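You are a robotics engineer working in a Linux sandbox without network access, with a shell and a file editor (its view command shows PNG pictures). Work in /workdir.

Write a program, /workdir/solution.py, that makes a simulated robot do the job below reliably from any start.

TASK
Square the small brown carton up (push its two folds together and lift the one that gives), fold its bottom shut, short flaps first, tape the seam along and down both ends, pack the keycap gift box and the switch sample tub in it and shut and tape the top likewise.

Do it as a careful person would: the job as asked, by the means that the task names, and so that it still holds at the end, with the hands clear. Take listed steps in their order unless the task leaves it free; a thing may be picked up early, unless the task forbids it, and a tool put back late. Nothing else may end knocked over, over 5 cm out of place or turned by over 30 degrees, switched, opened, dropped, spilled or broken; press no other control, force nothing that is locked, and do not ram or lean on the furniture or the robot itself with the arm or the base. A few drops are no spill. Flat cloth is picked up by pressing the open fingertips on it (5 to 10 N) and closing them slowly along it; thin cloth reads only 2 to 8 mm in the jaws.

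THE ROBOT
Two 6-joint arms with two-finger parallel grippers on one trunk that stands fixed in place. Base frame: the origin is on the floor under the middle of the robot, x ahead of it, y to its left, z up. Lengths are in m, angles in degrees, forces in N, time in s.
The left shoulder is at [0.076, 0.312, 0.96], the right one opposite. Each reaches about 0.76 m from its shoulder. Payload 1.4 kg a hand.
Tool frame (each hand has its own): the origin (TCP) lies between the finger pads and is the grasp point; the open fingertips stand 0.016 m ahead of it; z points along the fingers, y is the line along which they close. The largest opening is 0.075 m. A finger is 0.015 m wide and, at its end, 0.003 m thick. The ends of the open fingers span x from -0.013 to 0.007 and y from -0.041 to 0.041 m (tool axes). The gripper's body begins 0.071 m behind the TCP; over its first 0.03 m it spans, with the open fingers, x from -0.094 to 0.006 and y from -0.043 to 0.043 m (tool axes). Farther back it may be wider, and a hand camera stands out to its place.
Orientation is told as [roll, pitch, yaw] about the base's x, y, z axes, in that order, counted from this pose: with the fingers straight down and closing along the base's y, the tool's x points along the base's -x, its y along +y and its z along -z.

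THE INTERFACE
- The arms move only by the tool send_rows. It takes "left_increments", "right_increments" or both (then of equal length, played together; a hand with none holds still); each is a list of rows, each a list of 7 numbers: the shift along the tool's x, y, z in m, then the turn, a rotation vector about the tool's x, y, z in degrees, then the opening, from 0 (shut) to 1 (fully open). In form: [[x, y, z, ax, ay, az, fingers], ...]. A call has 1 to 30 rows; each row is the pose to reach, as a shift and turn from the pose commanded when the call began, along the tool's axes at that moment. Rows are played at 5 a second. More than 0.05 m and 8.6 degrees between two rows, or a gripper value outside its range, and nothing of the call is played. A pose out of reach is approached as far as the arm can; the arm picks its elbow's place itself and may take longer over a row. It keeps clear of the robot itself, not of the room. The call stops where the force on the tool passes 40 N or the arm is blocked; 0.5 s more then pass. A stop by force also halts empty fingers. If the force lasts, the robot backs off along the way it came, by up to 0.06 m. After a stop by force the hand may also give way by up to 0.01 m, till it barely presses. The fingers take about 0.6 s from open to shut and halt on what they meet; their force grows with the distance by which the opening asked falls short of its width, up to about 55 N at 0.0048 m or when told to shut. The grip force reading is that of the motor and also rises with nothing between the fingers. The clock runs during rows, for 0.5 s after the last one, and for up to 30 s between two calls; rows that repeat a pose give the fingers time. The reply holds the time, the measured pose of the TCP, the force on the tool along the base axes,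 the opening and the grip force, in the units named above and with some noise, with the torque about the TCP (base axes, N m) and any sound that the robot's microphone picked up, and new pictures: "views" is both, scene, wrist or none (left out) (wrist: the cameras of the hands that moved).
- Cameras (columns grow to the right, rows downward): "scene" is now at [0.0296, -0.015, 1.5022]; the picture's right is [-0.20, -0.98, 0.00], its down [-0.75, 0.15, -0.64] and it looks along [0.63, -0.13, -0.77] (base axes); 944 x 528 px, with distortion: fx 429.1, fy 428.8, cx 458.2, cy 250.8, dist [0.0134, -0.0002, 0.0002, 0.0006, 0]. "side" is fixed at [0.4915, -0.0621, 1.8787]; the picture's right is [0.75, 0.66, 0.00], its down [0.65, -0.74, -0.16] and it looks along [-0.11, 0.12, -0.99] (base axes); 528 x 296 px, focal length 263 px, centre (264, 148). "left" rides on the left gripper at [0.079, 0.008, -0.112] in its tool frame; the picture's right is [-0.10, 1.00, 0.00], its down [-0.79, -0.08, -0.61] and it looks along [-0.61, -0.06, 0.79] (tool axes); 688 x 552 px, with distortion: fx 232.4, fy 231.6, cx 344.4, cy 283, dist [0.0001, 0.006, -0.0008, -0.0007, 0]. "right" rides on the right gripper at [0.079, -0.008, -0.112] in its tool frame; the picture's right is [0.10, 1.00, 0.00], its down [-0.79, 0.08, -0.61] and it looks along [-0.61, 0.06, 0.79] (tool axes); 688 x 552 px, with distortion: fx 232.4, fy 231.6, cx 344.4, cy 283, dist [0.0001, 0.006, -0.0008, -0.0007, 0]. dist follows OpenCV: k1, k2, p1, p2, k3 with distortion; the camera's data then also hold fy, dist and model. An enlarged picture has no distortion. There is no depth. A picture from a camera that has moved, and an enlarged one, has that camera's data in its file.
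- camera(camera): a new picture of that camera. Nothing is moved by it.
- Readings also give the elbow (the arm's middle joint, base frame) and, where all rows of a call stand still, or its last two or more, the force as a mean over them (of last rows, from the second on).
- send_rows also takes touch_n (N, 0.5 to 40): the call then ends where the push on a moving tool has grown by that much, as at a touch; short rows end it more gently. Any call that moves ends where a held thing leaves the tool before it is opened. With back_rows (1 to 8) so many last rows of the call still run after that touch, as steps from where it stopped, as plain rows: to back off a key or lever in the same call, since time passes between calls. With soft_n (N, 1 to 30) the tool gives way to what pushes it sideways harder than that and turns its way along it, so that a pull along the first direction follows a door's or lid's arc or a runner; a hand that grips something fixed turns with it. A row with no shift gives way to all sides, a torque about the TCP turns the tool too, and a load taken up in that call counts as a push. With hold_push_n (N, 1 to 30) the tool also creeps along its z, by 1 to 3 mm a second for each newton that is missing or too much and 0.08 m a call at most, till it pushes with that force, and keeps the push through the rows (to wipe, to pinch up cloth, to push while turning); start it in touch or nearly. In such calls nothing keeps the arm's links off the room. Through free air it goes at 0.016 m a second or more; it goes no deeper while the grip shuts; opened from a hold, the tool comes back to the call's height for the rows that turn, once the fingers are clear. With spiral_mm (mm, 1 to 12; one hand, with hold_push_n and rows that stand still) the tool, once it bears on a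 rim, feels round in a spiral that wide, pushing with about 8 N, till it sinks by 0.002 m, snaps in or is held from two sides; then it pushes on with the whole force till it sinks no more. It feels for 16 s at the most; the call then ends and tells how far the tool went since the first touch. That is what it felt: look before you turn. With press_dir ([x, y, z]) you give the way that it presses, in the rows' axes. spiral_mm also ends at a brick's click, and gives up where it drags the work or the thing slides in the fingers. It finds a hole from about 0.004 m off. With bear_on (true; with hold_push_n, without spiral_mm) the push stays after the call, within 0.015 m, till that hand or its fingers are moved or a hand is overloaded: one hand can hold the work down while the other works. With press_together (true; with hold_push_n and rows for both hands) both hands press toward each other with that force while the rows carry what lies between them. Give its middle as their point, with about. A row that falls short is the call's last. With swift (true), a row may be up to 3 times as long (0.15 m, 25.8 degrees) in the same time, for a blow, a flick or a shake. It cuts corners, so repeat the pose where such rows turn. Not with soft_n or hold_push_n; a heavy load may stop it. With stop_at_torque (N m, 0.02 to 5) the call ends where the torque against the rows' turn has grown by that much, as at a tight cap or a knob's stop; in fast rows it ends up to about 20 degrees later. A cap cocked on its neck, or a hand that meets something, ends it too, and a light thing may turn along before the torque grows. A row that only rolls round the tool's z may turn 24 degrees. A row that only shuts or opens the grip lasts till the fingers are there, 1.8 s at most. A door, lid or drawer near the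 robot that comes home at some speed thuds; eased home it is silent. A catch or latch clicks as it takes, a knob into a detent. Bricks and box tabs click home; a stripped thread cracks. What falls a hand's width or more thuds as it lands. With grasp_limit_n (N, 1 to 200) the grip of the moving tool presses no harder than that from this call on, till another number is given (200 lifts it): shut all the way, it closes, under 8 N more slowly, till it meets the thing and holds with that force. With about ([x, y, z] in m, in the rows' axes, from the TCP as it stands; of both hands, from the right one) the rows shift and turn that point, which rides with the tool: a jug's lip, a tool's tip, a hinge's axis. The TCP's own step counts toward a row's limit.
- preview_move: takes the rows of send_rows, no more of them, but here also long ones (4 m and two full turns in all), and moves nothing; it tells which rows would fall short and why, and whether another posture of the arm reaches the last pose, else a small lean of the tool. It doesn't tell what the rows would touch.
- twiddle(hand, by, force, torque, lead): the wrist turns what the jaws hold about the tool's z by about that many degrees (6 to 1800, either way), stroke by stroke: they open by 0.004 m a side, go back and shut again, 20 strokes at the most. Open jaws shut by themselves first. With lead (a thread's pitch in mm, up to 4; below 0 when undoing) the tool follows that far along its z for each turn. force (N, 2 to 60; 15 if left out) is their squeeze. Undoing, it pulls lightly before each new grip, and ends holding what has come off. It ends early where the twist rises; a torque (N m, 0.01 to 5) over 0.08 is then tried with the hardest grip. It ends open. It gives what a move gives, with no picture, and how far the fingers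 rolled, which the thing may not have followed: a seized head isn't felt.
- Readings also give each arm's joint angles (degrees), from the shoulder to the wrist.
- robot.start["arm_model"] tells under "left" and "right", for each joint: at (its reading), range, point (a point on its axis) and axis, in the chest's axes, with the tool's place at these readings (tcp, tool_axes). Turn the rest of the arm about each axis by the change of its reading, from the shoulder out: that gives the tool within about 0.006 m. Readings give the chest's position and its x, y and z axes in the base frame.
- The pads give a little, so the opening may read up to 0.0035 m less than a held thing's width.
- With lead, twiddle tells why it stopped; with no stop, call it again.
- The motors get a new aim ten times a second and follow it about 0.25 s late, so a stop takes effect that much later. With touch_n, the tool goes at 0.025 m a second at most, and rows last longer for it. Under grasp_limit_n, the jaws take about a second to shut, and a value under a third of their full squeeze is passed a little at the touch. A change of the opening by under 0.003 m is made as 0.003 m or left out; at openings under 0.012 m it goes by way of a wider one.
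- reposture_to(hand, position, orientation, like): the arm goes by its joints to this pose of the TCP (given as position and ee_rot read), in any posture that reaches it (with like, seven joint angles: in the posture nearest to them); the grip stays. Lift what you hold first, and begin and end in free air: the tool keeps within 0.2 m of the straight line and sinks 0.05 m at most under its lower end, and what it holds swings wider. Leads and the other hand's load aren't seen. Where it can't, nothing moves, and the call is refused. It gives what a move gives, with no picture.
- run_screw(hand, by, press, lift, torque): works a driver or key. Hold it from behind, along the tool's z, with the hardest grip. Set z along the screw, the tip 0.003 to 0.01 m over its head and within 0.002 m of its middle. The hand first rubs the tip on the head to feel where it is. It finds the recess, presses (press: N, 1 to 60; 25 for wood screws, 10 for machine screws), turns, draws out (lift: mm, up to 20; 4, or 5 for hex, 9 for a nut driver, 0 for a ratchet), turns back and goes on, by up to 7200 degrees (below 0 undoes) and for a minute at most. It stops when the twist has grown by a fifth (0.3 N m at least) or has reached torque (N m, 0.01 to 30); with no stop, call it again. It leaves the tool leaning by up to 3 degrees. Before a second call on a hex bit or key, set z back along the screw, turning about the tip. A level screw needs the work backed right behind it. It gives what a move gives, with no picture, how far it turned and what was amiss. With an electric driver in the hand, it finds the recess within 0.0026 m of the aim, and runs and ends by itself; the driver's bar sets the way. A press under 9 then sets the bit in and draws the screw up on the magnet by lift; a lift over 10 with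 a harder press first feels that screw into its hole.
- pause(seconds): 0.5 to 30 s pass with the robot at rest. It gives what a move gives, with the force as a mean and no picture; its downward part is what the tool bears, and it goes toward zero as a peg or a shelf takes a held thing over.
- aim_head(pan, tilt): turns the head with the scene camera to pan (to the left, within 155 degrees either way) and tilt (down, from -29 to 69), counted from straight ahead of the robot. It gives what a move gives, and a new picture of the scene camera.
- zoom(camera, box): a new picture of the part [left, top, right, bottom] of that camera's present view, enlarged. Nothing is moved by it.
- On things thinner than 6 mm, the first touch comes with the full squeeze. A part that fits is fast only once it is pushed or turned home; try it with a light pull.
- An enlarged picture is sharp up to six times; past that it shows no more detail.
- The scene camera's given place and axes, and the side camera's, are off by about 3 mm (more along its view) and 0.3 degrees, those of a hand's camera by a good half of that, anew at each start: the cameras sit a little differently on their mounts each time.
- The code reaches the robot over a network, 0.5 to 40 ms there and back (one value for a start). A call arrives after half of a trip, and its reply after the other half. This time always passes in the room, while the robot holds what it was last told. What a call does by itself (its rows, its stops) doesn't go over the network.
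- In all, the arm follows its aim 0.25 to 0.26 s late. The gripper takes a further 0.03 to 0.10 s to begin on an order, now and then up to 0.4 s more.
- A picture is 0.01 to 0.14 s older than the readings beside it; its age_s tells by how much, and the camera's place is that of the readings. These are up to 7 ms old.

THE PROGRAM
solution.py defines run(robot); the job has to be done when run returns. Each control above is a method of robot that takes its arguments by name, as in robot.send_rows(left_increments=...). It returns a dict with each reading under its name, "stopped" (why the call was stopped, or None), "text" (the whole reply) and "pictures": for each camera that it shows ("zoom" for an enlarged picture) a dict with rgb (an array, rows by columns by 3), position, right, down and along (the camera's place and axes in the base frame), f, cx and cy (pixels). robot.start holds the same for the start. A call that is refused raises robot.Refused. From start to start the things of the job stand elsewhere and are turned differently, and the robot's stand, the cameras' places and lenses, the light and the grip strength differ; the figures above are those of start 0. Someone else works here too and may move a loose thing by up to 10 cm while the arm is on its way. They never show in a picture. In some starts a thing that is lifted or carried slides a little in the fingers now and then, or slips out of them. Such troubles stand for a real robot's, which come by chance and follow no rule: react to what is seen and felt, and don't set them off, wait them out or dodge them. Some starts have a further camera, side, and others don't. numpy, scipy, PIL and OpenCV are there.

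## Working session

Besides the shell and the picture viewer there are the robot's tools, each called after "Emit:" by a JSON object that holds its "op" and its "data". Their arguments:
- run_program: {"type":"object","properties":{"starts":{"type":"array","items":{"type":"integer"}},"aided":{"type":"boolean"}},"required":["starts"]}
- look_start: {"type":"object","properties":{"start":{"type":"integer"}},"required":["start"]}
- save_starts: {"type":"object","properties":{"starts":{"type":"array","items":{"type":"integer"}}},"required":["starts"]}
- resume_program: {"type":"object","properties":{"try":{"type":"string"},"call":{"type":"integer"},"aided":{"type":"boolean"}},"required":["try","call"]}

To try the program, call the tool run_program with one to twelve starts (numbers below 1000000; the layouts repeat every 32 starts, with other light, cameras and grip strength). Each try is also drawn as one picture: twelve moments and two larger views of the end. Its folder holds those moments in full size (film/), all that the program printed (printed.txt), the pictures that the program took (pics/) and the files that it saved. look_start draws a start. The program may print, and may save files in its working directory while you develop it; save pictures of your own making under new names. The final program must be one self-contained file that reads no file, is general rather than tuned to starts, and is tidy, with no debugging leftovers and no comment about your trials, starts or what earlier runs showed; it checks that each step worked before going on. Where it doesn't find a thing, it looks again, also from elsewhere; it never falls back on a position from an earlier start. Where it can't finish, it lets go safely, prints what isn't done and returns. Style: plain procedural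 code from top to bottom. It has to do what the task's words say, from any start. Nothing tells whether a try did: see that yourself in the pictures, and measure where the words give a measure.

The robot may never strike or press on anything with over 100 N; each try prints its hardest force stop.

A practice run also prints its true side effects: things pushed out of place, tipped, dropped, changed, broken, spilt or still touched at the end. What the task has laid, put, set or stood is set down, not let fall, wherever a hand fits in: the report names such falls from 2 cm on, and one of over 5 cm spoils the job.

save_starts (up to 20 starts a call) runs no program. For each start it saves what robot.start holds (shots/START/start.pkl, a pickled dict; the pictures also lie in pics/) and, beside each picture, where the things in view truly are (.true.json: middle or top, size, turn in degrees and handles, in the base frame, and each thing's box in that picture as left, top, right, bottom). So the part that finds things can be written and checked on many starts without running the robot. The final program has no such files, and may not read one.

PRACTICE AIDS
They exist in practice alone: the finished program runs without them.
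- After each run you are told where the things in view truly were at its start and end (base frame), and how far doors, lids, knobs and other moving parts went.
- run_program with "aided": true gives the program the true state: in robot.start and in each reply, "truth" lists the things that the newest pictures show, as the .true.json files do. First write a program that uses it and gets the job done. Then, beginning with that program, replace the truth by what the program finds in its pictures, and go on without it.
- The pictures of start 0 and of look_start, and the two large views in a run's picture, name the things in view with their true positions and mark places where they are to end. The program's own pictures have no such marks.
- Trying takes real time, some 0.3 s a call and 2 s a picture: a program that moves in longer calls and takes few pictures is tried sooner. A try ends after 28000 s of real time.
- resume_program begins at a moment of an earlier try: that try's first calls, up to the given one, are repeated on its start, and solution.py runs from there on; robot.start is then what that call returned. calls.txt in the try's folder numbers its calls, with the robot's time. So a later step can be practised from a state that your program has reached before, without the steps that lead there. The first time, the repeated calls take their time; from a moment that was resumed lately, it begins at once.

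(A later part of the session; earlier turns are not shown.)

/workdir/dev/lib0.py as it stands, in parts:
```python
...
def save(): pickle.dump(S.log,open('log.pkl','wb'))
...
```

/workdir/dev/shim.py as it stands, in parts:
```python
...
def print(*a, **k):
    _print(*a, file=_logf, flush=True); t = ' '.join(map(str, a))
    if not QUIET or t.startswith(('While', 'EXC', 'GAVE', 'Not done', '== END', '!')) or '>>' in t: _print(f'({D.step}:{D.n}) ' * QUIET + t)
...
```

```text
truly, at the start (base frame, m): small brown carton middle [0.525, -0.057, 0.742], turned -105.0 degrees; keycap gift box middle [0.503, 0.188, 0.758], turned -30.0 degrees; small brown carton inside top [0.482, -0.045, 0.818], turned -105.0 degrees; switch sample tub middle [0.381, 0.189, 0.761], turned 99.0 degrees; small brown carton back bottom flap middle [0.399, -0.178, 0.751], turned to 0.0 degrees (shut 90.0, open 0.0); folded green t-shirt middle [0.486, 0.564, 0.77], turned -89.0 degrees; small brown carton front bottom flap middle [0.439, -0.034, 0.742], turned to 0.0 degrees (shut 90.0, open 0.0); folded green t-shirt middle [0.483, 0.555, 0.75], turned -91.0 degrees; small brown carton left bottom flap middle [0.452, -0.001, 0.748], turned to 0.0 degrees (shut 90.0, open 0.0); small brown carton back wall middle [0.485, -0.202, 0.751], turned to 178.0 degrees (shut 90.0, open 0.0); small brown carton left wall middle [0.534, -0.023, 0.748], turned to 2.0 degrees (shut 90.0, open 0.0); small brown carton back top flap middle [0.571, -0.225, 0.751], turned to 0.0 degrees (shut 90.0, open 0.0); small brown carton front top flap middle [0.611, -0.081, 0.742], turned to 0.0 degrees (shut 90.0, open 0.0); small brown carton left top flap middle [0.616, -0.046, 0.748], turned to 0.0 degrees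 (shut 90.0, open 0.0); teal tape gun middle [0.527, -0.454, 0.769], turned 11.0 degrees
truly, at the end (base frame, m): small brown carton middle [0.5, -0.059, 0.792], turned -39.0 degrees; keycap gift box middle [0.479, -0.084, 0.765], turned -35.0 degrees; small brown carton inside top [0.451, -0.119, 0.748], turned -39.0 degrees; switch sample tub middle [0.44, -0.143, 0.765], turned 60.0 degrees; folded green t-shirt middle [0.486, 0.564, 0.77], turned -89.0 degrees; teal tape gun middle [0.516, -0.45, 0.769], turned 11.0 degrees; small brown carton back wall middle [0.408, -0.183, 0.792], turned to 92.5 degrees (shut 90.0, open 0.0); small brown carton back top flap middle [0.432, -0.153, 0.843], turned to 90.3 degrees (shut 90.0, open 0.0); folded green t-shirt middle [0.483, 0.555, 0.75], turned -91.0 degrees; small brown carton right top flap middle [0.51, -0.168, 0.838], turned to 92.2 degrees (shut 90.0, open 0.0); small brown carton right wall middle [0.541, -0.191, 0.792], turned to 87.5 degrees (shut 90.0, open 0.0); small brown carton left top flap middle [0.397, -0.073, 0.837], turned to 93.5 degrees (shut 90.0, open 0.0); small brown carton back bottom flap middle [0.432, -0.153, 0.742], turned to 90.0 degrees (shut 90.0, open 0.0); small brown carton front top flap middle [0.476, -0.089, 0.843], turned to 90.4 degrees (shut 90.0, open 0.0); small brown carton left wall middle [0.367, -0.051, 0.792], turned to 87.5 degrees (shut 90.0, open 0.0)
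truly, parts that move: small brown carton back bottom flap turns from 90 (shut) to 0 (open) degrees: 0 at the start, -11.2 to 90.4 on the way, 90 at the end; small brown carton front bottom flap turns from 90 (shut) to 0 (open) degrees: 0 at the start, -3.2 to 90.4 on the way, 90 at the end; small brown carton left bottom flap turns from 90 (shut) to 0 (open) degrees: 0 at the start, -0.2 to 153.7 on the way, 89.7 at the end; small brown carton back wall turns from 90 (shut) to 0 (open) degrees: 178 at the start, 45 to 178 on the way, 92.5 at the end; small brown carton left wall turns from 90 (shut) to 0 (open) degrees: 2 at the start, 2 to 135 on the way, 87.5 at the end; small brown carton back top flap turns from 90 (shut) to 0 (open) degrees: 0 at the start, -3 to 90.4 on the way, 90.3 at the end; small brown carton front top flap turns from 90 (shut) to 0 (open) degrees: 0 at the start, -8.3 to 90.4 on the way, 90.4 at the end; small brown carton left top flap turns from 90 (shut) to 0 (open) degrees: 0 at the start, -0.8 to 154.9 on the way, 93.5 at the end
The carton is packed and taped shut.

start 161: the program ran to its end; ended at 1030 s after 522 calls; force stops 0; side effects: none; picture: runs/119_start161/film.png
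truly, at the start (base frame, m): small brown carton middle [0.412, -0.117, 0.742], turned -70.0 degrees; keycap gift box middle [0.54, 0.085, 0.758], turned 14.0 degrees; small brown carton inside top [0.37, -0.132, 0.818], turned -70.0 degrees; switch sample tub middle [0.39, 0.071, 0.761], turned -151.0 degrees; small brown carton front bottom flap middle [0.329, -0.146, 0.742], turned to 0.0 degrees (shut 90.0, open 0.0); small brown carton left bottom flap middle [0.32, -0.112, 0.748], turned to 0.0 degrees (shut 90.0, open 0.0); small brown carton back bottom flap middle [0.379, -0.288, 0.751], turned to 0.0 degrees (shut 90.0, open 0.0); small brown carton left wall middle [0.4, -0.084, 0.748], turned to 2.0 degrees (shut 90.0, open 0.0); small brown carton back wall middle [0.463, -0.258, 0.751], turned to 178.0 degrees (shut 90.0, open 0.0); folded green t-shirt middle [0.436, 0.514, 0.77], turned -89.0 degrees; folded green t-shirt middle [0.433, 0.505, 0.75], turned -91.0 degrees; small brown carton front top flap middle [0.496, -0.087, 0.742], turned to 0.0 degrees (shut 90.0, open 0.0); small brown carton left top flap middle [0.48, -0.055, 0.748], turned to 0.0 degrees (shut 90.0, open 0.0); small brown carton back top flap middle [0.546, -0.228, 0.751], turned to 0.0 degrees (shut 90.0, open 0.0); macro pad leaflet middle [0.721, -0.2, 0.873], turned 90.0 degrees; teal tape gun middle [0.534, -0.526, 0.769], turned 7.0 degrees
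truly, at the end (base frame, m): small brown carton middle [0.5, -0.08, 0.792], turned -45.0 degrees; keycap gift box middle [0.476, -0.103, 0.765], turned -44.0 degrees; small brown carton inside top [0.446, -0.134, 0.748], turned -45.0 degrees; switch sample tub middle [0.433, -0.157, 0.765], turned 162.0 degrees; folded green t-shirt middle [0.436, 0.514, 0.77], turned -89.0 degrees; folded green t-shirt middle [0.433, 0.505, 0.75], turned -91.0 degrees; small brown carton back top flap middle [0.423, -0.166, 0.843], turned to 90.3 degrees (shut 90.0, open 0.0); small brown carton back wall middle [0.396, -0.192, 0.792], turned to 92.6 degrees (shut 90.0, open 0.0); small brown carton right top flap middle [0.499, -0.19, 0.838], turned to 91.2 degrees (shut 90.0, open 0.0); teal tape gun middle [0.527, -0.524, 0.769], turned 6.0 degrees; small brown carton right wall middle [0.527, -0.216, 0.792], turned to 87.4 degrees (shut 90.0, open 0.0); small brown carton left top flap middle [0.397, -0.083, 0.838], turned to 91.4 degrees (shut 90.0, open 0.0); small brown carton back bottom flap middle [0.423, -0.166, 0.742], turned to 90.0 degrees (shut 90.0, open 0.0); small brown carton front top flap middle [0.473, -0.107, 0.843], turned to 90.3 degrees (shut 90.0, open 0.0); small brown carton left wall middle [0.369, -0.057, 0.792], turned to 87.4 degrees (shut 90.0, open 0.0); small brown carton left bottom flap middle [0.397, -0.083, 0.745], turned to 89.7 degrees (shut 90.0, open 0.0)
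truly, parts that move: small brown carton front bottom flap turns from 90 (shut) to 0 (open) degrees: 0 at the start, -1.4 to 90.4 on the way, 90 at the end; small brown carton left bottom flap turns from 90 (shut) to 0 (open) degrees: 0 at the start, -0.3 to 152.6 on the way, 89.7 at the end; small brown carton back bottom flap turns from 90 (shut) to 0 (open) degrees: 0 at the start, -11.3 to 90.4 on the way, 90 at the end; small brown carton left wall turns from 90 (shut) to 0 (open) degrees: 2 at the start, 2 to 135 on the way, 87.4 at the end; small brown carton back wall turns from 90 (shut) to 0 (open) degrees: 178 at the start, 45 to 178 on the way, 92.6 at the end; small brown carton front top flap turns from 90 (shut) to 0 (open) degrees: 0 at the start, -8.2 to 90.4 on the way, 90.3 at the end; small brown carton left top flap turns from 90 (shut) to 0 (open) degrees: 0 at the start, 0 to 151.5 on the way, 91.4 at the end; small brown carton back top flap turns from 90 (shut) to 0 (open) degrees: 0 at the start, -3.1 to 90.4 on the way, 90.3 at the end
The carton is packed and taped shut.

start 162: the program ran to its end; ended at 979 s after 496 calls; force stops 0; side effects: none; picture: runs/119_start162/film.png
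truly, at the start (base frame, m): small brown carton middle [0.405, -0.025, 0.742], turned -90.0 degrees; keycap gift box middle [0.365, 0.177, 0.758], turned -178.0 degrees; small brown carton inside top [0.36, -0.025, 0.818], turned -90.0 degrees; switch sample tub middle [0.477, 0.259, 0.761], turned 26.0 degrees; teal tape gun middle [0.444, -0.441, 0.769], turned 10.0 degrees; small brown carton left bottom flap middle [0.32, 0.01, 0.748], turned to 0.0 degrees (shut 90.0, open 0.0); small brown carton left wall middle [0.405, 0.01, 0.748], turned to 2.0 degrees (shut 90.0, open 0.0); small brown carton right bottom flap middle [0.32, -0.21, 0.744], turned to -0.0 degrees (shut 90.0, open 0.0); small brown carton back bottom flap middle [0.316, -0.175, 0.751], turned to 0.0 degrees (shut 90.0, open 0.0); small brown carton right wall middle [0.405, -0.21, 0.744], turned to 2.0 degrees (shut 90.0, open 0.0); small brown carton left top flap middle [0.49, 0.01, 0.748], turned to 0.0 degrees (shut 90.0, open 0.0); small brown carton front bottom flap middle [0.316, -0.025, 0.742], turned to 0.0 degrees (shut 90.0, open 0.0); folded green t-shirt middle [0.386, 0.564, 0.77], turned -89.0 degrees; small brown carton back wall middle [0.405, -0.175, 0.751], turned to 178.0 degrees (shut 90.0, open 0.0); folded green t-shirt middle [0.383, 0.555, 0.75], turned -91.0 degrees; small brown carton front top flap middle [0.494, -0.025, 0.742], turned to 0.0 degrees (shut 90.0, open 0.0)
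truly, at the end (base frame, m): small brown carton middle [0.479, -0.111, 0.792], turned -51.0 degrees; keycap gift box middle [0.454, -0.133, 0.765], turned 131.0 degrees; small brown carton inside top [0.419, -0.158, 0.748], turned -51.0 degrees; switch sample tub middle [0.403, -0.18, 0.765], turned -56.0 degrees; teal tape gun middle [0.44, -0.437, 0.769], turned 10.0 degrees; folded green t-shirt middle [0.386, 0.564, 0.77], turned -89.0 degrees; small brown carton back top flap middle [0.393, -0.188, 0.843], turned to 90.3 degrees (shut 90.0, open 0.0); small brown carton back wall middle [0.363, -0.212, 0.792], turned to 92.6 degrees (shut 90.0, open 0.0); small brown carton right top flap middle [0.465, -0.22, 0.838], turned to 91.8 degrees (shut 90.0, open 0.0); folded green t-shirt middle [0.383, 0.555, 0.75], turned -91.0 degrees; small brown carton right wall middle [0.49, -0.248, 0.792], turned to 87.4 degrees (shut 90.0, open 0.0); small brown carton front top flap middle [0.449, -0.134, 0.843], turned to 90.4 degrees (shut 90.0, open 0.0); small brown carton back bottom flap middle [0.393, -0.188, 0.742], turned to 90.0 degrees (shut 90.0, open 0.0); small brown carton left top flap middle [0.376, -0.102, 0.838], turned to 91.9 degrees (shut 90.0, open 0.0); small brown carton left wall middle [0.351, -0.074, 0.792], turned to 87.4 degrees (shut 90.0, open 0.0); small brown carton front bottom flap middle [0.449, -0.134, 0.742], turned to 90.0 degrees (shut 90.0, open 0.0)
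truly, parts that move: small brown carton left bottom flap turns from 90 (shut) to 0 (open) degrees: 0 at the start, -0.4 to 152 on the way, 89.7 at the end; small brown carton left wall turns from 90 (shut) to 0 (open) degrees: 2 at the start, 2 to 135 on the way, 87.4 at the end; small brown carton right bottom flap turns from 90 (shut) to 0 (open) degrees: -0 at the start, -0 to 151.3 on the way, 89.8 at the end; small brown carton back bottom flap turns from 90 (shut) to 0 (open) degrees: 0 at the start, -12.5 to 90.4 on the way, 90 at the end; small brown carton right wall turns from 90 (shut) to 0 (open) degrees: 2 at the start, 2 to 91.3 on the way, 87.4 at the end; small brown carton left top flap turns from 90 (shut) to 0 (open) degrees: 0 at the start, 0 to 152.4 on the way, 91.9 at the end; small brown carton front bottom flap turns from 90 (shut) to 0 (open) degrees: 0 at the start, -4.2 to 90.4 on the way, 90 at the end; small brown carton back wall turns from 90 (shut) to 0 (open) degrees: 178 at the start, 45 to 178 on the way, 92.6 at the end
The carton is packed and taped shut.

start 163: the program ran to its end; ended at 1019 s after 513 calls; force stops 0; side effects: none; picture: runs/119_start163/film.png
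truly, at the start (base frame, m): small brown carton middle [0.407, -0.033, 0.742], turned -95.0 degrees; keycap gift box middle [0.382, 0.204, 0.758], turned -169.0 degrees; small brown carton inside top [0.363, -0.029, 0.818], turned -95.0 degrees; switch sample tub middle [0.513, 0.301, 0.761], turned 41.0 degrees; folded green t-shirt middle [0.386, 0.564, 0.77], turned -89.0 degrees; small brown carton back bottom flap middle [0.306, -0.175, 0.751], turned to 0.0 degrees (shut 90.0, open 0.0); folded green t-shirt middle [0.383, 0.555, 0.75], turned -91.0 degrees; small brown carton front bottom flap middle [0.319, -0.026, 0.742], turned to 0.0 degrees (shut 90.0, open 0.0); small brown carton left bottom flap middle [0.326, 0.009, 0.748], turned to 0.0 degrees (shut 90.0, open 0.0); small brown carton back wall middle [0.394, -0.183, 0.751], turned to 178.0 degrees (shut 90.0, open 0.0); small brown carton left wall middle [0.41, 0.002, 0.748], turned to 2.0 degrees (shut 90.0, open 0.0); small brown carton back top flap middle [0.483, -0.19, 0.751], turned to 0.0 degrees (shut 90.0, open 0.0); small brown carton front top flap middle [0.496, -0.041, 0.742], turned to 0.0 degrees (shut 90.0, open 0.0); small brown carton left top flap middle [0.495, -0.006, 0.748], turned to 0.0 degrees (shut 90.0, open 0.0); macro pad leaflet middle [0.671, -0.15, 0.873], turned 90.0 degrees; green t-shirt middle [0.454, 0.9, 0.742], its own corners (two of the hem, then the upper outer ends) [[0.272, 0.765, 0.742], [0.272, 1.034, 0.745], [0.542, 1.109, 0.743], [0.542, 0.691, 0.743]], the middle of its top edge [0.615, 0.9, 0.742], 100% lying open
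truly, at the end (base frame, m): small brown carton middle [0.481, -0.112, 0.792], turned -52.0 degrees; keycap gift box middle [0.456, -0.132, 0.765], turned 132.0 degrees; small brown carton inside top [0.421, -0.16, 0.748], turned -52.0 degrees; switch sample tub middle [0.403, -0.177, 0.765], turned -100.0 degrees; folded green t-shirt middle [0.386, 0.564, 0.77], turned -89.0 degrees; small brown carton back top flap middle [0.395, -0.189, 0.843], turned to 90.3 degrees (shut 90.0, open 0.0); folded green t-shirt middle [0.383, 0.555, 0.75], turned -91.0 degrees; small brown carton back wall middle [0.365, -0.213, 0.792], turned to 92.6 degrees (shut 90.0, open 0.0); teal tape gun middle [0.468, -0.453, 0.769], turned -3.0 degrees; small brown carton right top flap middle [0.467, -0.221, 0.838], turned to 92.3 degrees (shut 90.0, open 0.0); small brown carton right wall middle [0.492, -0.25, 0.792], turned to 87.4 degrees (shut 90.0, open 0.0); small brown carton front top flap middle [0.451, -0.136, 0.843], turned to 90.3 degrees (shut 90.0, open 0.0); small brown carton left top flap middle [0.378, -0.104, 0.838], turned to 92.0 degrees (shut 90.0, open 0.0); small brown carton back bottom flap middle [0.395, -0.189, 0.742], turned to 90.0 degrees (shut 90.0, open 0.0); small brown carton left wall middle [0.353, -0.075, 0.792], turned to 87.4 degrees (shut 90.0, open 0.0); mould leaflet middle [0.671, 0.41, 0.873], turned 90.0 degrees
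truly, parts that move: small brown carton back bottom flap turns from 90 (shut) to 0 (open) degrees: 0 at the start, -16.1 to 90.3 on the way, 90 at the end; small brown carton front bottom flap turns from 90 (shut) to 0 (open) degrees: 0 at the start, -3 to 90.4 on the way, 90 at the end; small brown carton left bottom flap turns from 90 (shut) to 0 (open) degrees: 0 at the start, 0 to 153.2 on the way, 89.7 at the end; small brown carton back wall turns from 90 (shut) to 0 (open) degrees: 178 at the start, 45 to 178 on the way, 92.6 at the end; small brown carton left wall turns from 90 (shut) to 0 (open) degrees: 2 at the start, 2 to 135 on the way, 87.4 at the end; small brown carton back top flap turns from 90 (shut) to 0 (open) degrees: 0 at the start, -2.5 to 90.4 on the way, 90.3 at the end; small brown carton front top flap turns from 90 (shut) to 0 (open) degrees: 0 at the start, -7.7 to 90.4 on the way, 90.3 at the end; small brown carton left top flap turns from 90 (shut) to 0 (open) degrees: 0 at the start, 0 to 152.3 on the way, 92 at the end
While standing the carton bottom up: the left hand cannot reach.
The carton is packed and taped shut.

start 164: the program ran to its end; ended at 1027 s after 522 calls; force stops 0; side effects: none; picture: runs/119_start164/film.png
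truly, at the start (base frame, m): small brown carton middle [0.505, -0.025, 0.742], turned -90.0 degrees; keycap gift box middle [0.535, 0.191, 0.758], turned -68.0 degrees; small brown carton inside top [0.46, -0.025, 0.818], turned -90.0 degrees; switch sample tub middle [0.437, 0.147, 0.761], turned -105.0 degrees; small brown carton back bottom flap middle [0.416, -0.175, 0.751], turned to 0.0 degrees (shut 90.0, open 0.0); small brown carton front bottom flap middle [0.416, -0.025, 0.742], turned to 0.0 degrees (shut 90.0, open 0.0); small brown carton left bottom flap middle [0.42, 0.01, 0.748], turned to 0.0 degrees (shut 90.0, open 0.0); small brown carton back wall middle [0.505, -0.175, 0.751], turned to 178.0 degrees (shut 90.0, open 0.0); small brown carton left wall middle [0.505, 0.01, 0.748], turned to 2.0 degrees (shut 90.0, open 0.0); small brown carton back top flap middle [0.594, -0.175, 0.751], turned to 0.0 degrees (shut 90.0, open 0.0); small brown carton front top flap middle [0.594, -0.025, 0.742], turned to 0.0 degrees (shut 90.0, open 0.0); small brown carton left top flap middle [0.59, 0.01, 0.748], turned to 0.0 degrees (shut 90.0, open 0.0); folded green t-shirt middle [0.486, 0.565, 0.77], turned -89.0 degrees; folded green t-shirt middle [0.483, 0.555, 0.75], turned -91.0 degrees
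truly, at the end (base frame, m): small brown carton middle [0.483, -0.049, 0.792], turned -39.0 degrees; keycap gift box middle [0.464, -0.076, 0.765], turned -37.0 degrees; small brown carton inside top [0.435, -0.109, 0.748], turned -39.0 degrees; switch sample tub middle [0.422, -0.129, 0.765], turned -174.0 degrees; folded green t-shirt middle [0.486, 0.565, 0.77], turned -89.0 degrees; small brown carton back wall middle [0.393, -0.173, 0.792], turned to 92.6 degrees (shut 90.0, open 0.0); small brown carton back top flap middle [0.416, -0.143, 0.843], turned to 90.3 degrees (shut 90.0, open 0.0); folded green t-shirt middle [0.483, 0.555, 0.75], turned -91.0 degrees; teal tape gun middle [0.539, -0.442, 0.769], turned 9.0 degrees; small brown carton right top flap middle [0.495, -0.158, 0.839], turned to 90.8 degrees (shut 90.0, open 0.0); small brown carton right wall middle [0.525, -0.181, 0.792], turned to 87.4 degrees (shut 90.0, open 0.0); small brown carton left top flap middle [0.381, -0.064, 0.837], turned to 93.3 degrees (shut 90.0, open 0.0); small brown carton back bottom flap middle [0.416, -0.143, 0.742], turned to 90.0 degrees (shut 90.0, open 0.0); small brown carton front top flap middle [0.46, -0.079, 0.843], turned to 90.4 degrees (shut 90.0, open 0.0); small brown carton left wall middle [0.351, -0.041, 0.792], turned to 87.4 degrees (shut 90.0, open 0.0)
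truly, parts that move: small brown carton back bottom flap turns from 90 (shut) to 0 (open) degrees: 0 at the start, -13.7 to 90.3 on the way, 90 at the end; small brown carton front bottom flap turns from 90 (shut) to 0 (open) degrees: 0 at the start, -4.8 to 90.4 on the way, 90 at the end; small brown carton left bottom flap turns from 90 (shut) to 0 (open) degrees: 0 at the start, -3.6 to 152.5 on the way, 89.7 at the end; small brown carton back wall turns from 90 (shut) to 0 (open) degrees: 178 at the start, 45 to 178 on the way, 92.6 at the end; small brown carton left wall turns from 90 (shut) to 0 (open) degrees: 2 at the start, 2 to 135 on the way, 87.4 at the end; small brown carton back top flap turns from 90 (shut) to 0 (open) degrees: 0 at the start, -4.4 to 90.3 on the way, 90.3 at the end; small brown carton front top flap turns from 90 (shut) to 0 (open) degrees: 0 at the start, -9 to 90.4 on the way, 90.4 at the end; small brown carton left top flap turns from 90 (shut) to 0 (open) degrees: 0 at the start, 0 to 154.5 on the way, 93.3 at the end
The carton is packed and taped shut.

start 165: the program ran to its end; ended at 1131 s after 582 calls; force stops 0; side effects: none; picture: runs/119_start165/film.png
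truly, at the start (base frame, m): small brown carton middle [0.459, -0.102, 0.742], turned -75.0 degrees; keycap gift box middle [0.511, 0.098, 0.758], turned -6.0 degrees; small brown carton inside top [0.416, -0.114, 0.818], turned -75.0 degrees; switch sample tub middle [0.359, 0.152, 0.761], turned 39.0 degrees; folded green t-shirt middle [0.486, 0.464, 0.77], turned -89.0 degrees; folded green t-shirt middle [0.483, 0.455, 0.75], turned -91.0 degrees; small brown carton right bottom flap middle [0.424, -0.303, 0.744], turned to -0.0 degrees (shut 90.0, open 0.0); teal tape gun middle [0.569, -0.56, 0.769], turned 1.0 degrees; small brown carton back bottom flap middle [0.411, -0.27, 0.751], turned to 0.0 degrees (shut 90.0, open 0.0); small brown carton back wall middle [0.497, -0.247, 0.751], turned to 178.0 degrees (shut 90.0, open 0.0); green t-shirt middle [0.554, 0.8, 0.742], its own corners (two of the hem, then the upper outer ends) [[0.372, 0.665, 0.742], [0.372, 0.934, 0.745], [0.642, 1.009, 0.743], [0.642, 0.591, 0.743]], the middle of its top edge [0.715, 0.8, 0.742], 100% lying open
truly, at the end (base frame, m): small brown carton middle [0.48, -0.05, 0.792], turned -37.0 degrees; keycap gift box middle [0.461, -0.075, 0.765], turned -33.0 degrees; small brown carton inside top [0.433, -0.111, 0.748], turned -37.0 degrees; switch sample tub middle [0.422, -0.135, 0.765], turned 2.0 degrees; folded green t-shirt middle [0.486, 0.464, 0.77], turned -89.0 degrees; folded green t-shirt middle [0.483, 0.455, 0.75], turned -91.0 degrees; small brown carton back wall middle [0.392, -0.176, 0.792], turned to 92.6 degrees (shut 90.0, open 0.0); small brown carton back top flap middle [0.415, -0.146, 0.843], turned to 90.3 degrees (shut 90.0, open 0.0); small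 brown carton right top flap middle [0.494, -0.159, 0.838], turned to 91.1 degrees (shut 90.0, open 0.0); small brown carton right wall middle [0.525, -0.181, 0.792], turned to 87.4 degrees (shut 90.0, open 0.0); teal tape gun middle [0.557, -0.559, 0.769], turned 0.0 degrees; small brown carton left top flap middle [0.378, -0.067, 0.836], turned to 94.7 degrees (shut 90.0, open 0.0); small brown carton back bottom flap middle [0.415, -0.146, 0.742], turned to 90.0 degrees (shut 90.0, open 0.0); small brown carton front top flap middle [0.457, -0.08, 0.843], turned to 90.4 degrees (shut 90.0, open 0.0); small brown carton left wall middle [0.347, -0.046, 0.792], turned to 87.4 degrees (shut 90.0, open 0.0)
truly, parts that move: small brown carton right bottom flap turns from 90 (shut) to 0 (open) degrees: -0 at the start, -0 to 150.4 on the way, 89.7 at the end; small brown carton back bottom flap turns from 90 (shut) to 0 (open) degrees: 0 at the start, -12.5 to 90.3 on the way, 90 at the end; small brown carton back wall turns from 90 (shut) to 0 (open) degrees: 178 at the start, 45 to 178 on the way, 92.6 at the end; small brown carton left bottom flap turns from 90 (shut) to 0 (open) degrees: 0 at the start, -0.7 to 151.1 on the way, 89.7 at the end; small brown carton left wall turns from 90 (shut) to 0 (open) degrees: 2 at the start, 2 to 135 on the way, 87.4 at the end; small brown carton front bottom flap turns from 90 (shut) to 0 (open) degrees: 0 at the start, -3.7 to 90.4 on the way, 90 at the end; small brown carton left top flap turns from 90 (shut) to 0 (open) degrees: 0 at the start, 0 to 156.8 on the way, 94.7 at the end; small brown carton front top flap turns from 90 (shut) to 0 (open) degrees: 0 at the start, -9.6 to 90.4 on the way, 90.4 at the end
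While making room: a move was stopped (stopped in row 4 (left hand): the held thing left the tool; the commanded pose is now the measured one).
While packing the gift box: a move was stopped (stopped in row 6 (left hand): the force on the tool changed by as much as was asked; the commanded pose now lies on the row's line, as far along as the tool got).
While packing the gift box: a move was stopped (stopped in row 1 (left hand): the arm was blocked; the commanded pose is now the measured one).
While shutting and taping the top: a move was stopped (stopped in row 7 (right hand): the held thing left the tool; the commanded pose is now the measured one).
The carton is packed and taped shut.
```

```bash
cd /workdir; cmp solution.py tmp/final_119.py && echo same; wc solution.py; ls runs | grep ^119; ls runs/119_start154 runs/119_start154/film; cat dev/mont.py
```

```text
same
 1907 12376 91941 solution.py
119_start154
119_start155
119_start156
119_start157
119_start158
119_start159
119_start160
119_start161
119_start162
119_start163
119_start164
119_start165
runs/119_start154:
calls.txt
film
film.png
pics
printed.txt
solution.py

runs/119_start154/film:
00_0s.png
01_39s.png
02_81s.png
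03_117s.png
04_173s.png
05_257s.png
06_370s.png
07_512s.png
08_700s.png
09_820s.png
10_958s.png
11_1066s.png
import sys,glob,os
from PIL import Image, ImageDraw
# usage: mont.py run|last cols width pattern...
run=sys.argv[1]
d=sorted(glob.glob('/workdir/runs/*'),key=lambda s:int(os.path.basename(s).split('_')[0]))
n=run.split('_'); d=d[-1] if run=='last' else [x for x in d if int(os.path.basename(x).split('_')[0])==int(n[0]) and (len(n)==1 or x.endswith('start'+n[1]))][0]
cols=int(sys.argv[2]); w=int(sys.argv[3]); fs=[]
for p in sys.argv[4:]:
    fs+=sorted(glob.glob(d+'/'+(p if '/' in p else 'pics/'+p+'*.png')))
ims=[Image.open(f).convert('RGB') for f in fs]
ims=[i.resize((w,int(i.height*w/i.width)),Image.LANCZOS) for i in ims]
rows=[ims[i:i+cols] for i in range(0,len(ims),cols)]
W=Image.new('RGB',(w*cols,sum(max(i.height for i in r) for r in rows))); y=0; k=0
for r in rows:
    for j,i in enumerate(r):
        D=ImageDraw.Draw(i); D.rectangle([0,0,90,12],fill=(0,0,0)); D.text((2,0),os.path.basename(fs[k])[:-4],fill=(255,255,0)); k+=1
        W.paste(i,(j*w,y))
    y+=max(i.height for i in r)
W.save('/workdir/tmp/m.jpg',quality=88); print(d,len(fs),W.size)
```

View /workdir/runs/119_start154/film.png

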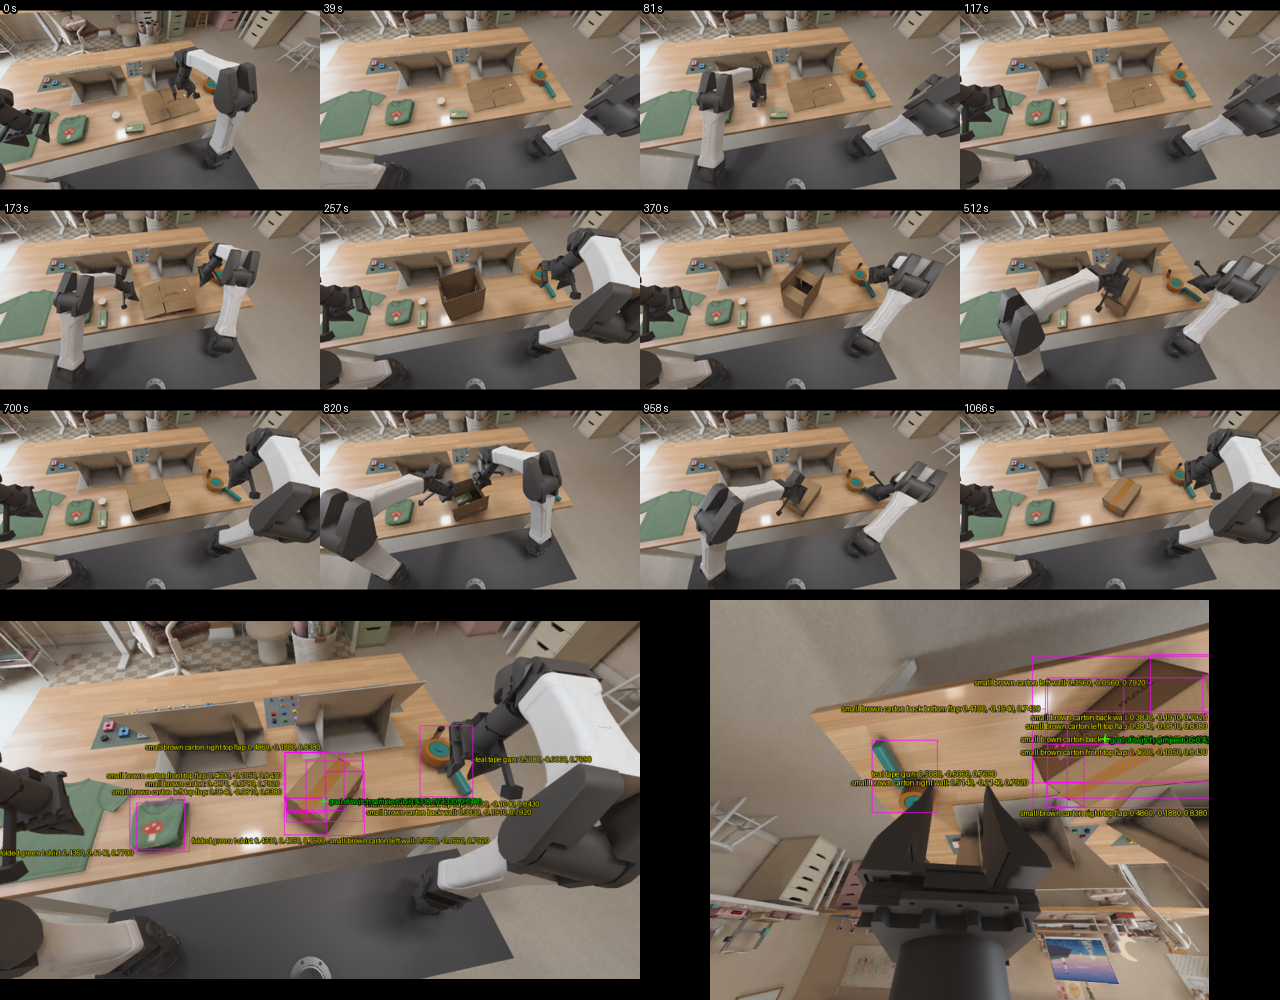

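```bash
cd /workdir; for s in 154 159 163 165; do echo == $s; cat runs/119_start$s/printed.txt | head -40; ls runs/119_start$s/pics | tail -5; done; python3 -c "
from PIL import Image
print(Image.open('runs/119_start154/film.png').size, Image.open('runs/119_start154/film/11_1066s.png').size)"
```

```text
== 154
While shutting and taping the bottom: a move was stopped (stopped in row 7 (right hand): the held thing left the tool; the commanded pose is now the measured one).
The carton is packed and taped shut.
585_right.png
587_right.json
587_right.png
595_zoom.json
595_zoom.png
== 159
The carton is packed and taped shut.
572_right.png
580_zoom.json
580_zoom.png
583_zoom.json
583_zoom.png
== 163
While standing the carton bottom up: the left hand cannot reach.
The carton is packed and taped shut.
557_right.png
559_right.json
559_right.png
566_zoom.json
566_zoom.png
== 165
While making room: a move was stopped (stopped in row 4 (left hand): the held thing left the tool; the commanded pose is now the measured one).
While packing the gift box: a move was stopped (stopped in row 6 (left hand): the force on the tool changed by as much as was asked; the commanded pose now lies on the row's line, as far along as the tool got).
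While packing the gift box: a move was stopped (stopped in row 1 (left hand): the arm was blocked; the commanded pose is now the measured one).
While shutting and taping the top: a move was stopped (stopped in row 7 (right hand): the held thing left the tool; the commanded pose is now the measured one).
The carton is packed and taped shut.
627_right.png
630_right.json
630_right.png
637_zoom.json
637_zoom.png
(1280, 1000) (640, 400)
```

```bash
cd /workdir; python3 - <<'E'
import glob
from PIL import Image, ImageDraw
ims=[]
for s in range(154,166):
    f=sorted(glob.glob(f'runs/119_start{s}/pics/*_zoom.png'))[-1]
    i=Image.open(f).convert('RGB'); 
    w=480; i=i.resize((w,int(i.height*w/i.width)),Image.LANCZOS)
    D=ImageDraw.Draw(i); D.rectangle([0,0,120,12],fill=(0,0,0)); D.text((2,0),f'{s} '+f.split('/')[-1],fill=(255,255,0))
    ims.append(i)
h=max(i.height for i in ims)
W=Image.new('RGB',(480*4,h*3))
for k,i in enumerate(ims): W.paste(i,((k%4)*480,(k//4)*h))
W.save('tmp/m.jpg',quality=90); print(W.size)
E
grep -n "^def " src/d_tape.py src/e_run.py
```

```text
(1920, 795)
src/d_tape.py:8:def gun_pose(roller, G, force=0 * UP, weight=GUN_WEIGHT):
src/d_tape.py:14:def on_gun(gun, point):
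src/d_tape.py:18:def gun_at(roll, yaw, side=1):
src/d_tape.py:23:def on_handle(gun, back, lean, turn):
src/d_tape.py:28:def taping_grip(gun):
src/d_tape.py:32:def ease_of(grip):
src/d_tape.py:38:def grip_gun(grip, force=200):
src/d_tape.py:57:def leave_gun():
src/d_tape.py:62:def steering(gun, goal):
src/d_tape.py:77:def draw_gun_near(gun, goal):
src/d_tape.py:95:def turn_gun_over(gun):
src/d_tape.py:112:def gun_place(side=1):
src/d_tape.py:119:def bring_gun(place):
src/d_tape.py:141:def ready_gun():
src/d_tape.py:147:def put_gun_back():
src/d_tape.py:151:def hub_in_hand():
src/d_tape.py:165:def take_gun():
src/d_tape.py:175:def roller_slip():
src/d_tape.py:183:def lay_gun_down():
src/d_tape.py:192:def tape_seam(carton):
src/d_tape.py:262:def check_tape(carton):
src/d_tape.py:277:def shut_and_tape():
src/d_tape.py:292:def on_end(hand, pivot, yaw, gap, roll=0, squeeze=0, weight=0):
src/d_tape.py:301:def tip_over():
src/d_tape.py:343:def open_carton():
src/d_tape.py:347:def way_inside(carton, name, spot, lean, dodge=0):
src/d_tape.py:359:def leave_inside(way):
src/d_tape.py:365:def pack(name, spot, lean, dodge=0):
src/d_tape.py:383:def pack_gift_box():
src/d_tape.py:406:def pack_tub():
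src/e_run.py:21:def over_carton(hand):
src/e_run.py:25:def set_down(hand):
src/e_run.py:40:def back_away(hand):
src/e_run.py:51:def let_go():
src/e_run.py:68:def attempt(words, step):
src/e_run.py:79:def begin(robot):
src/e_run.py:88:def run(robot):
```

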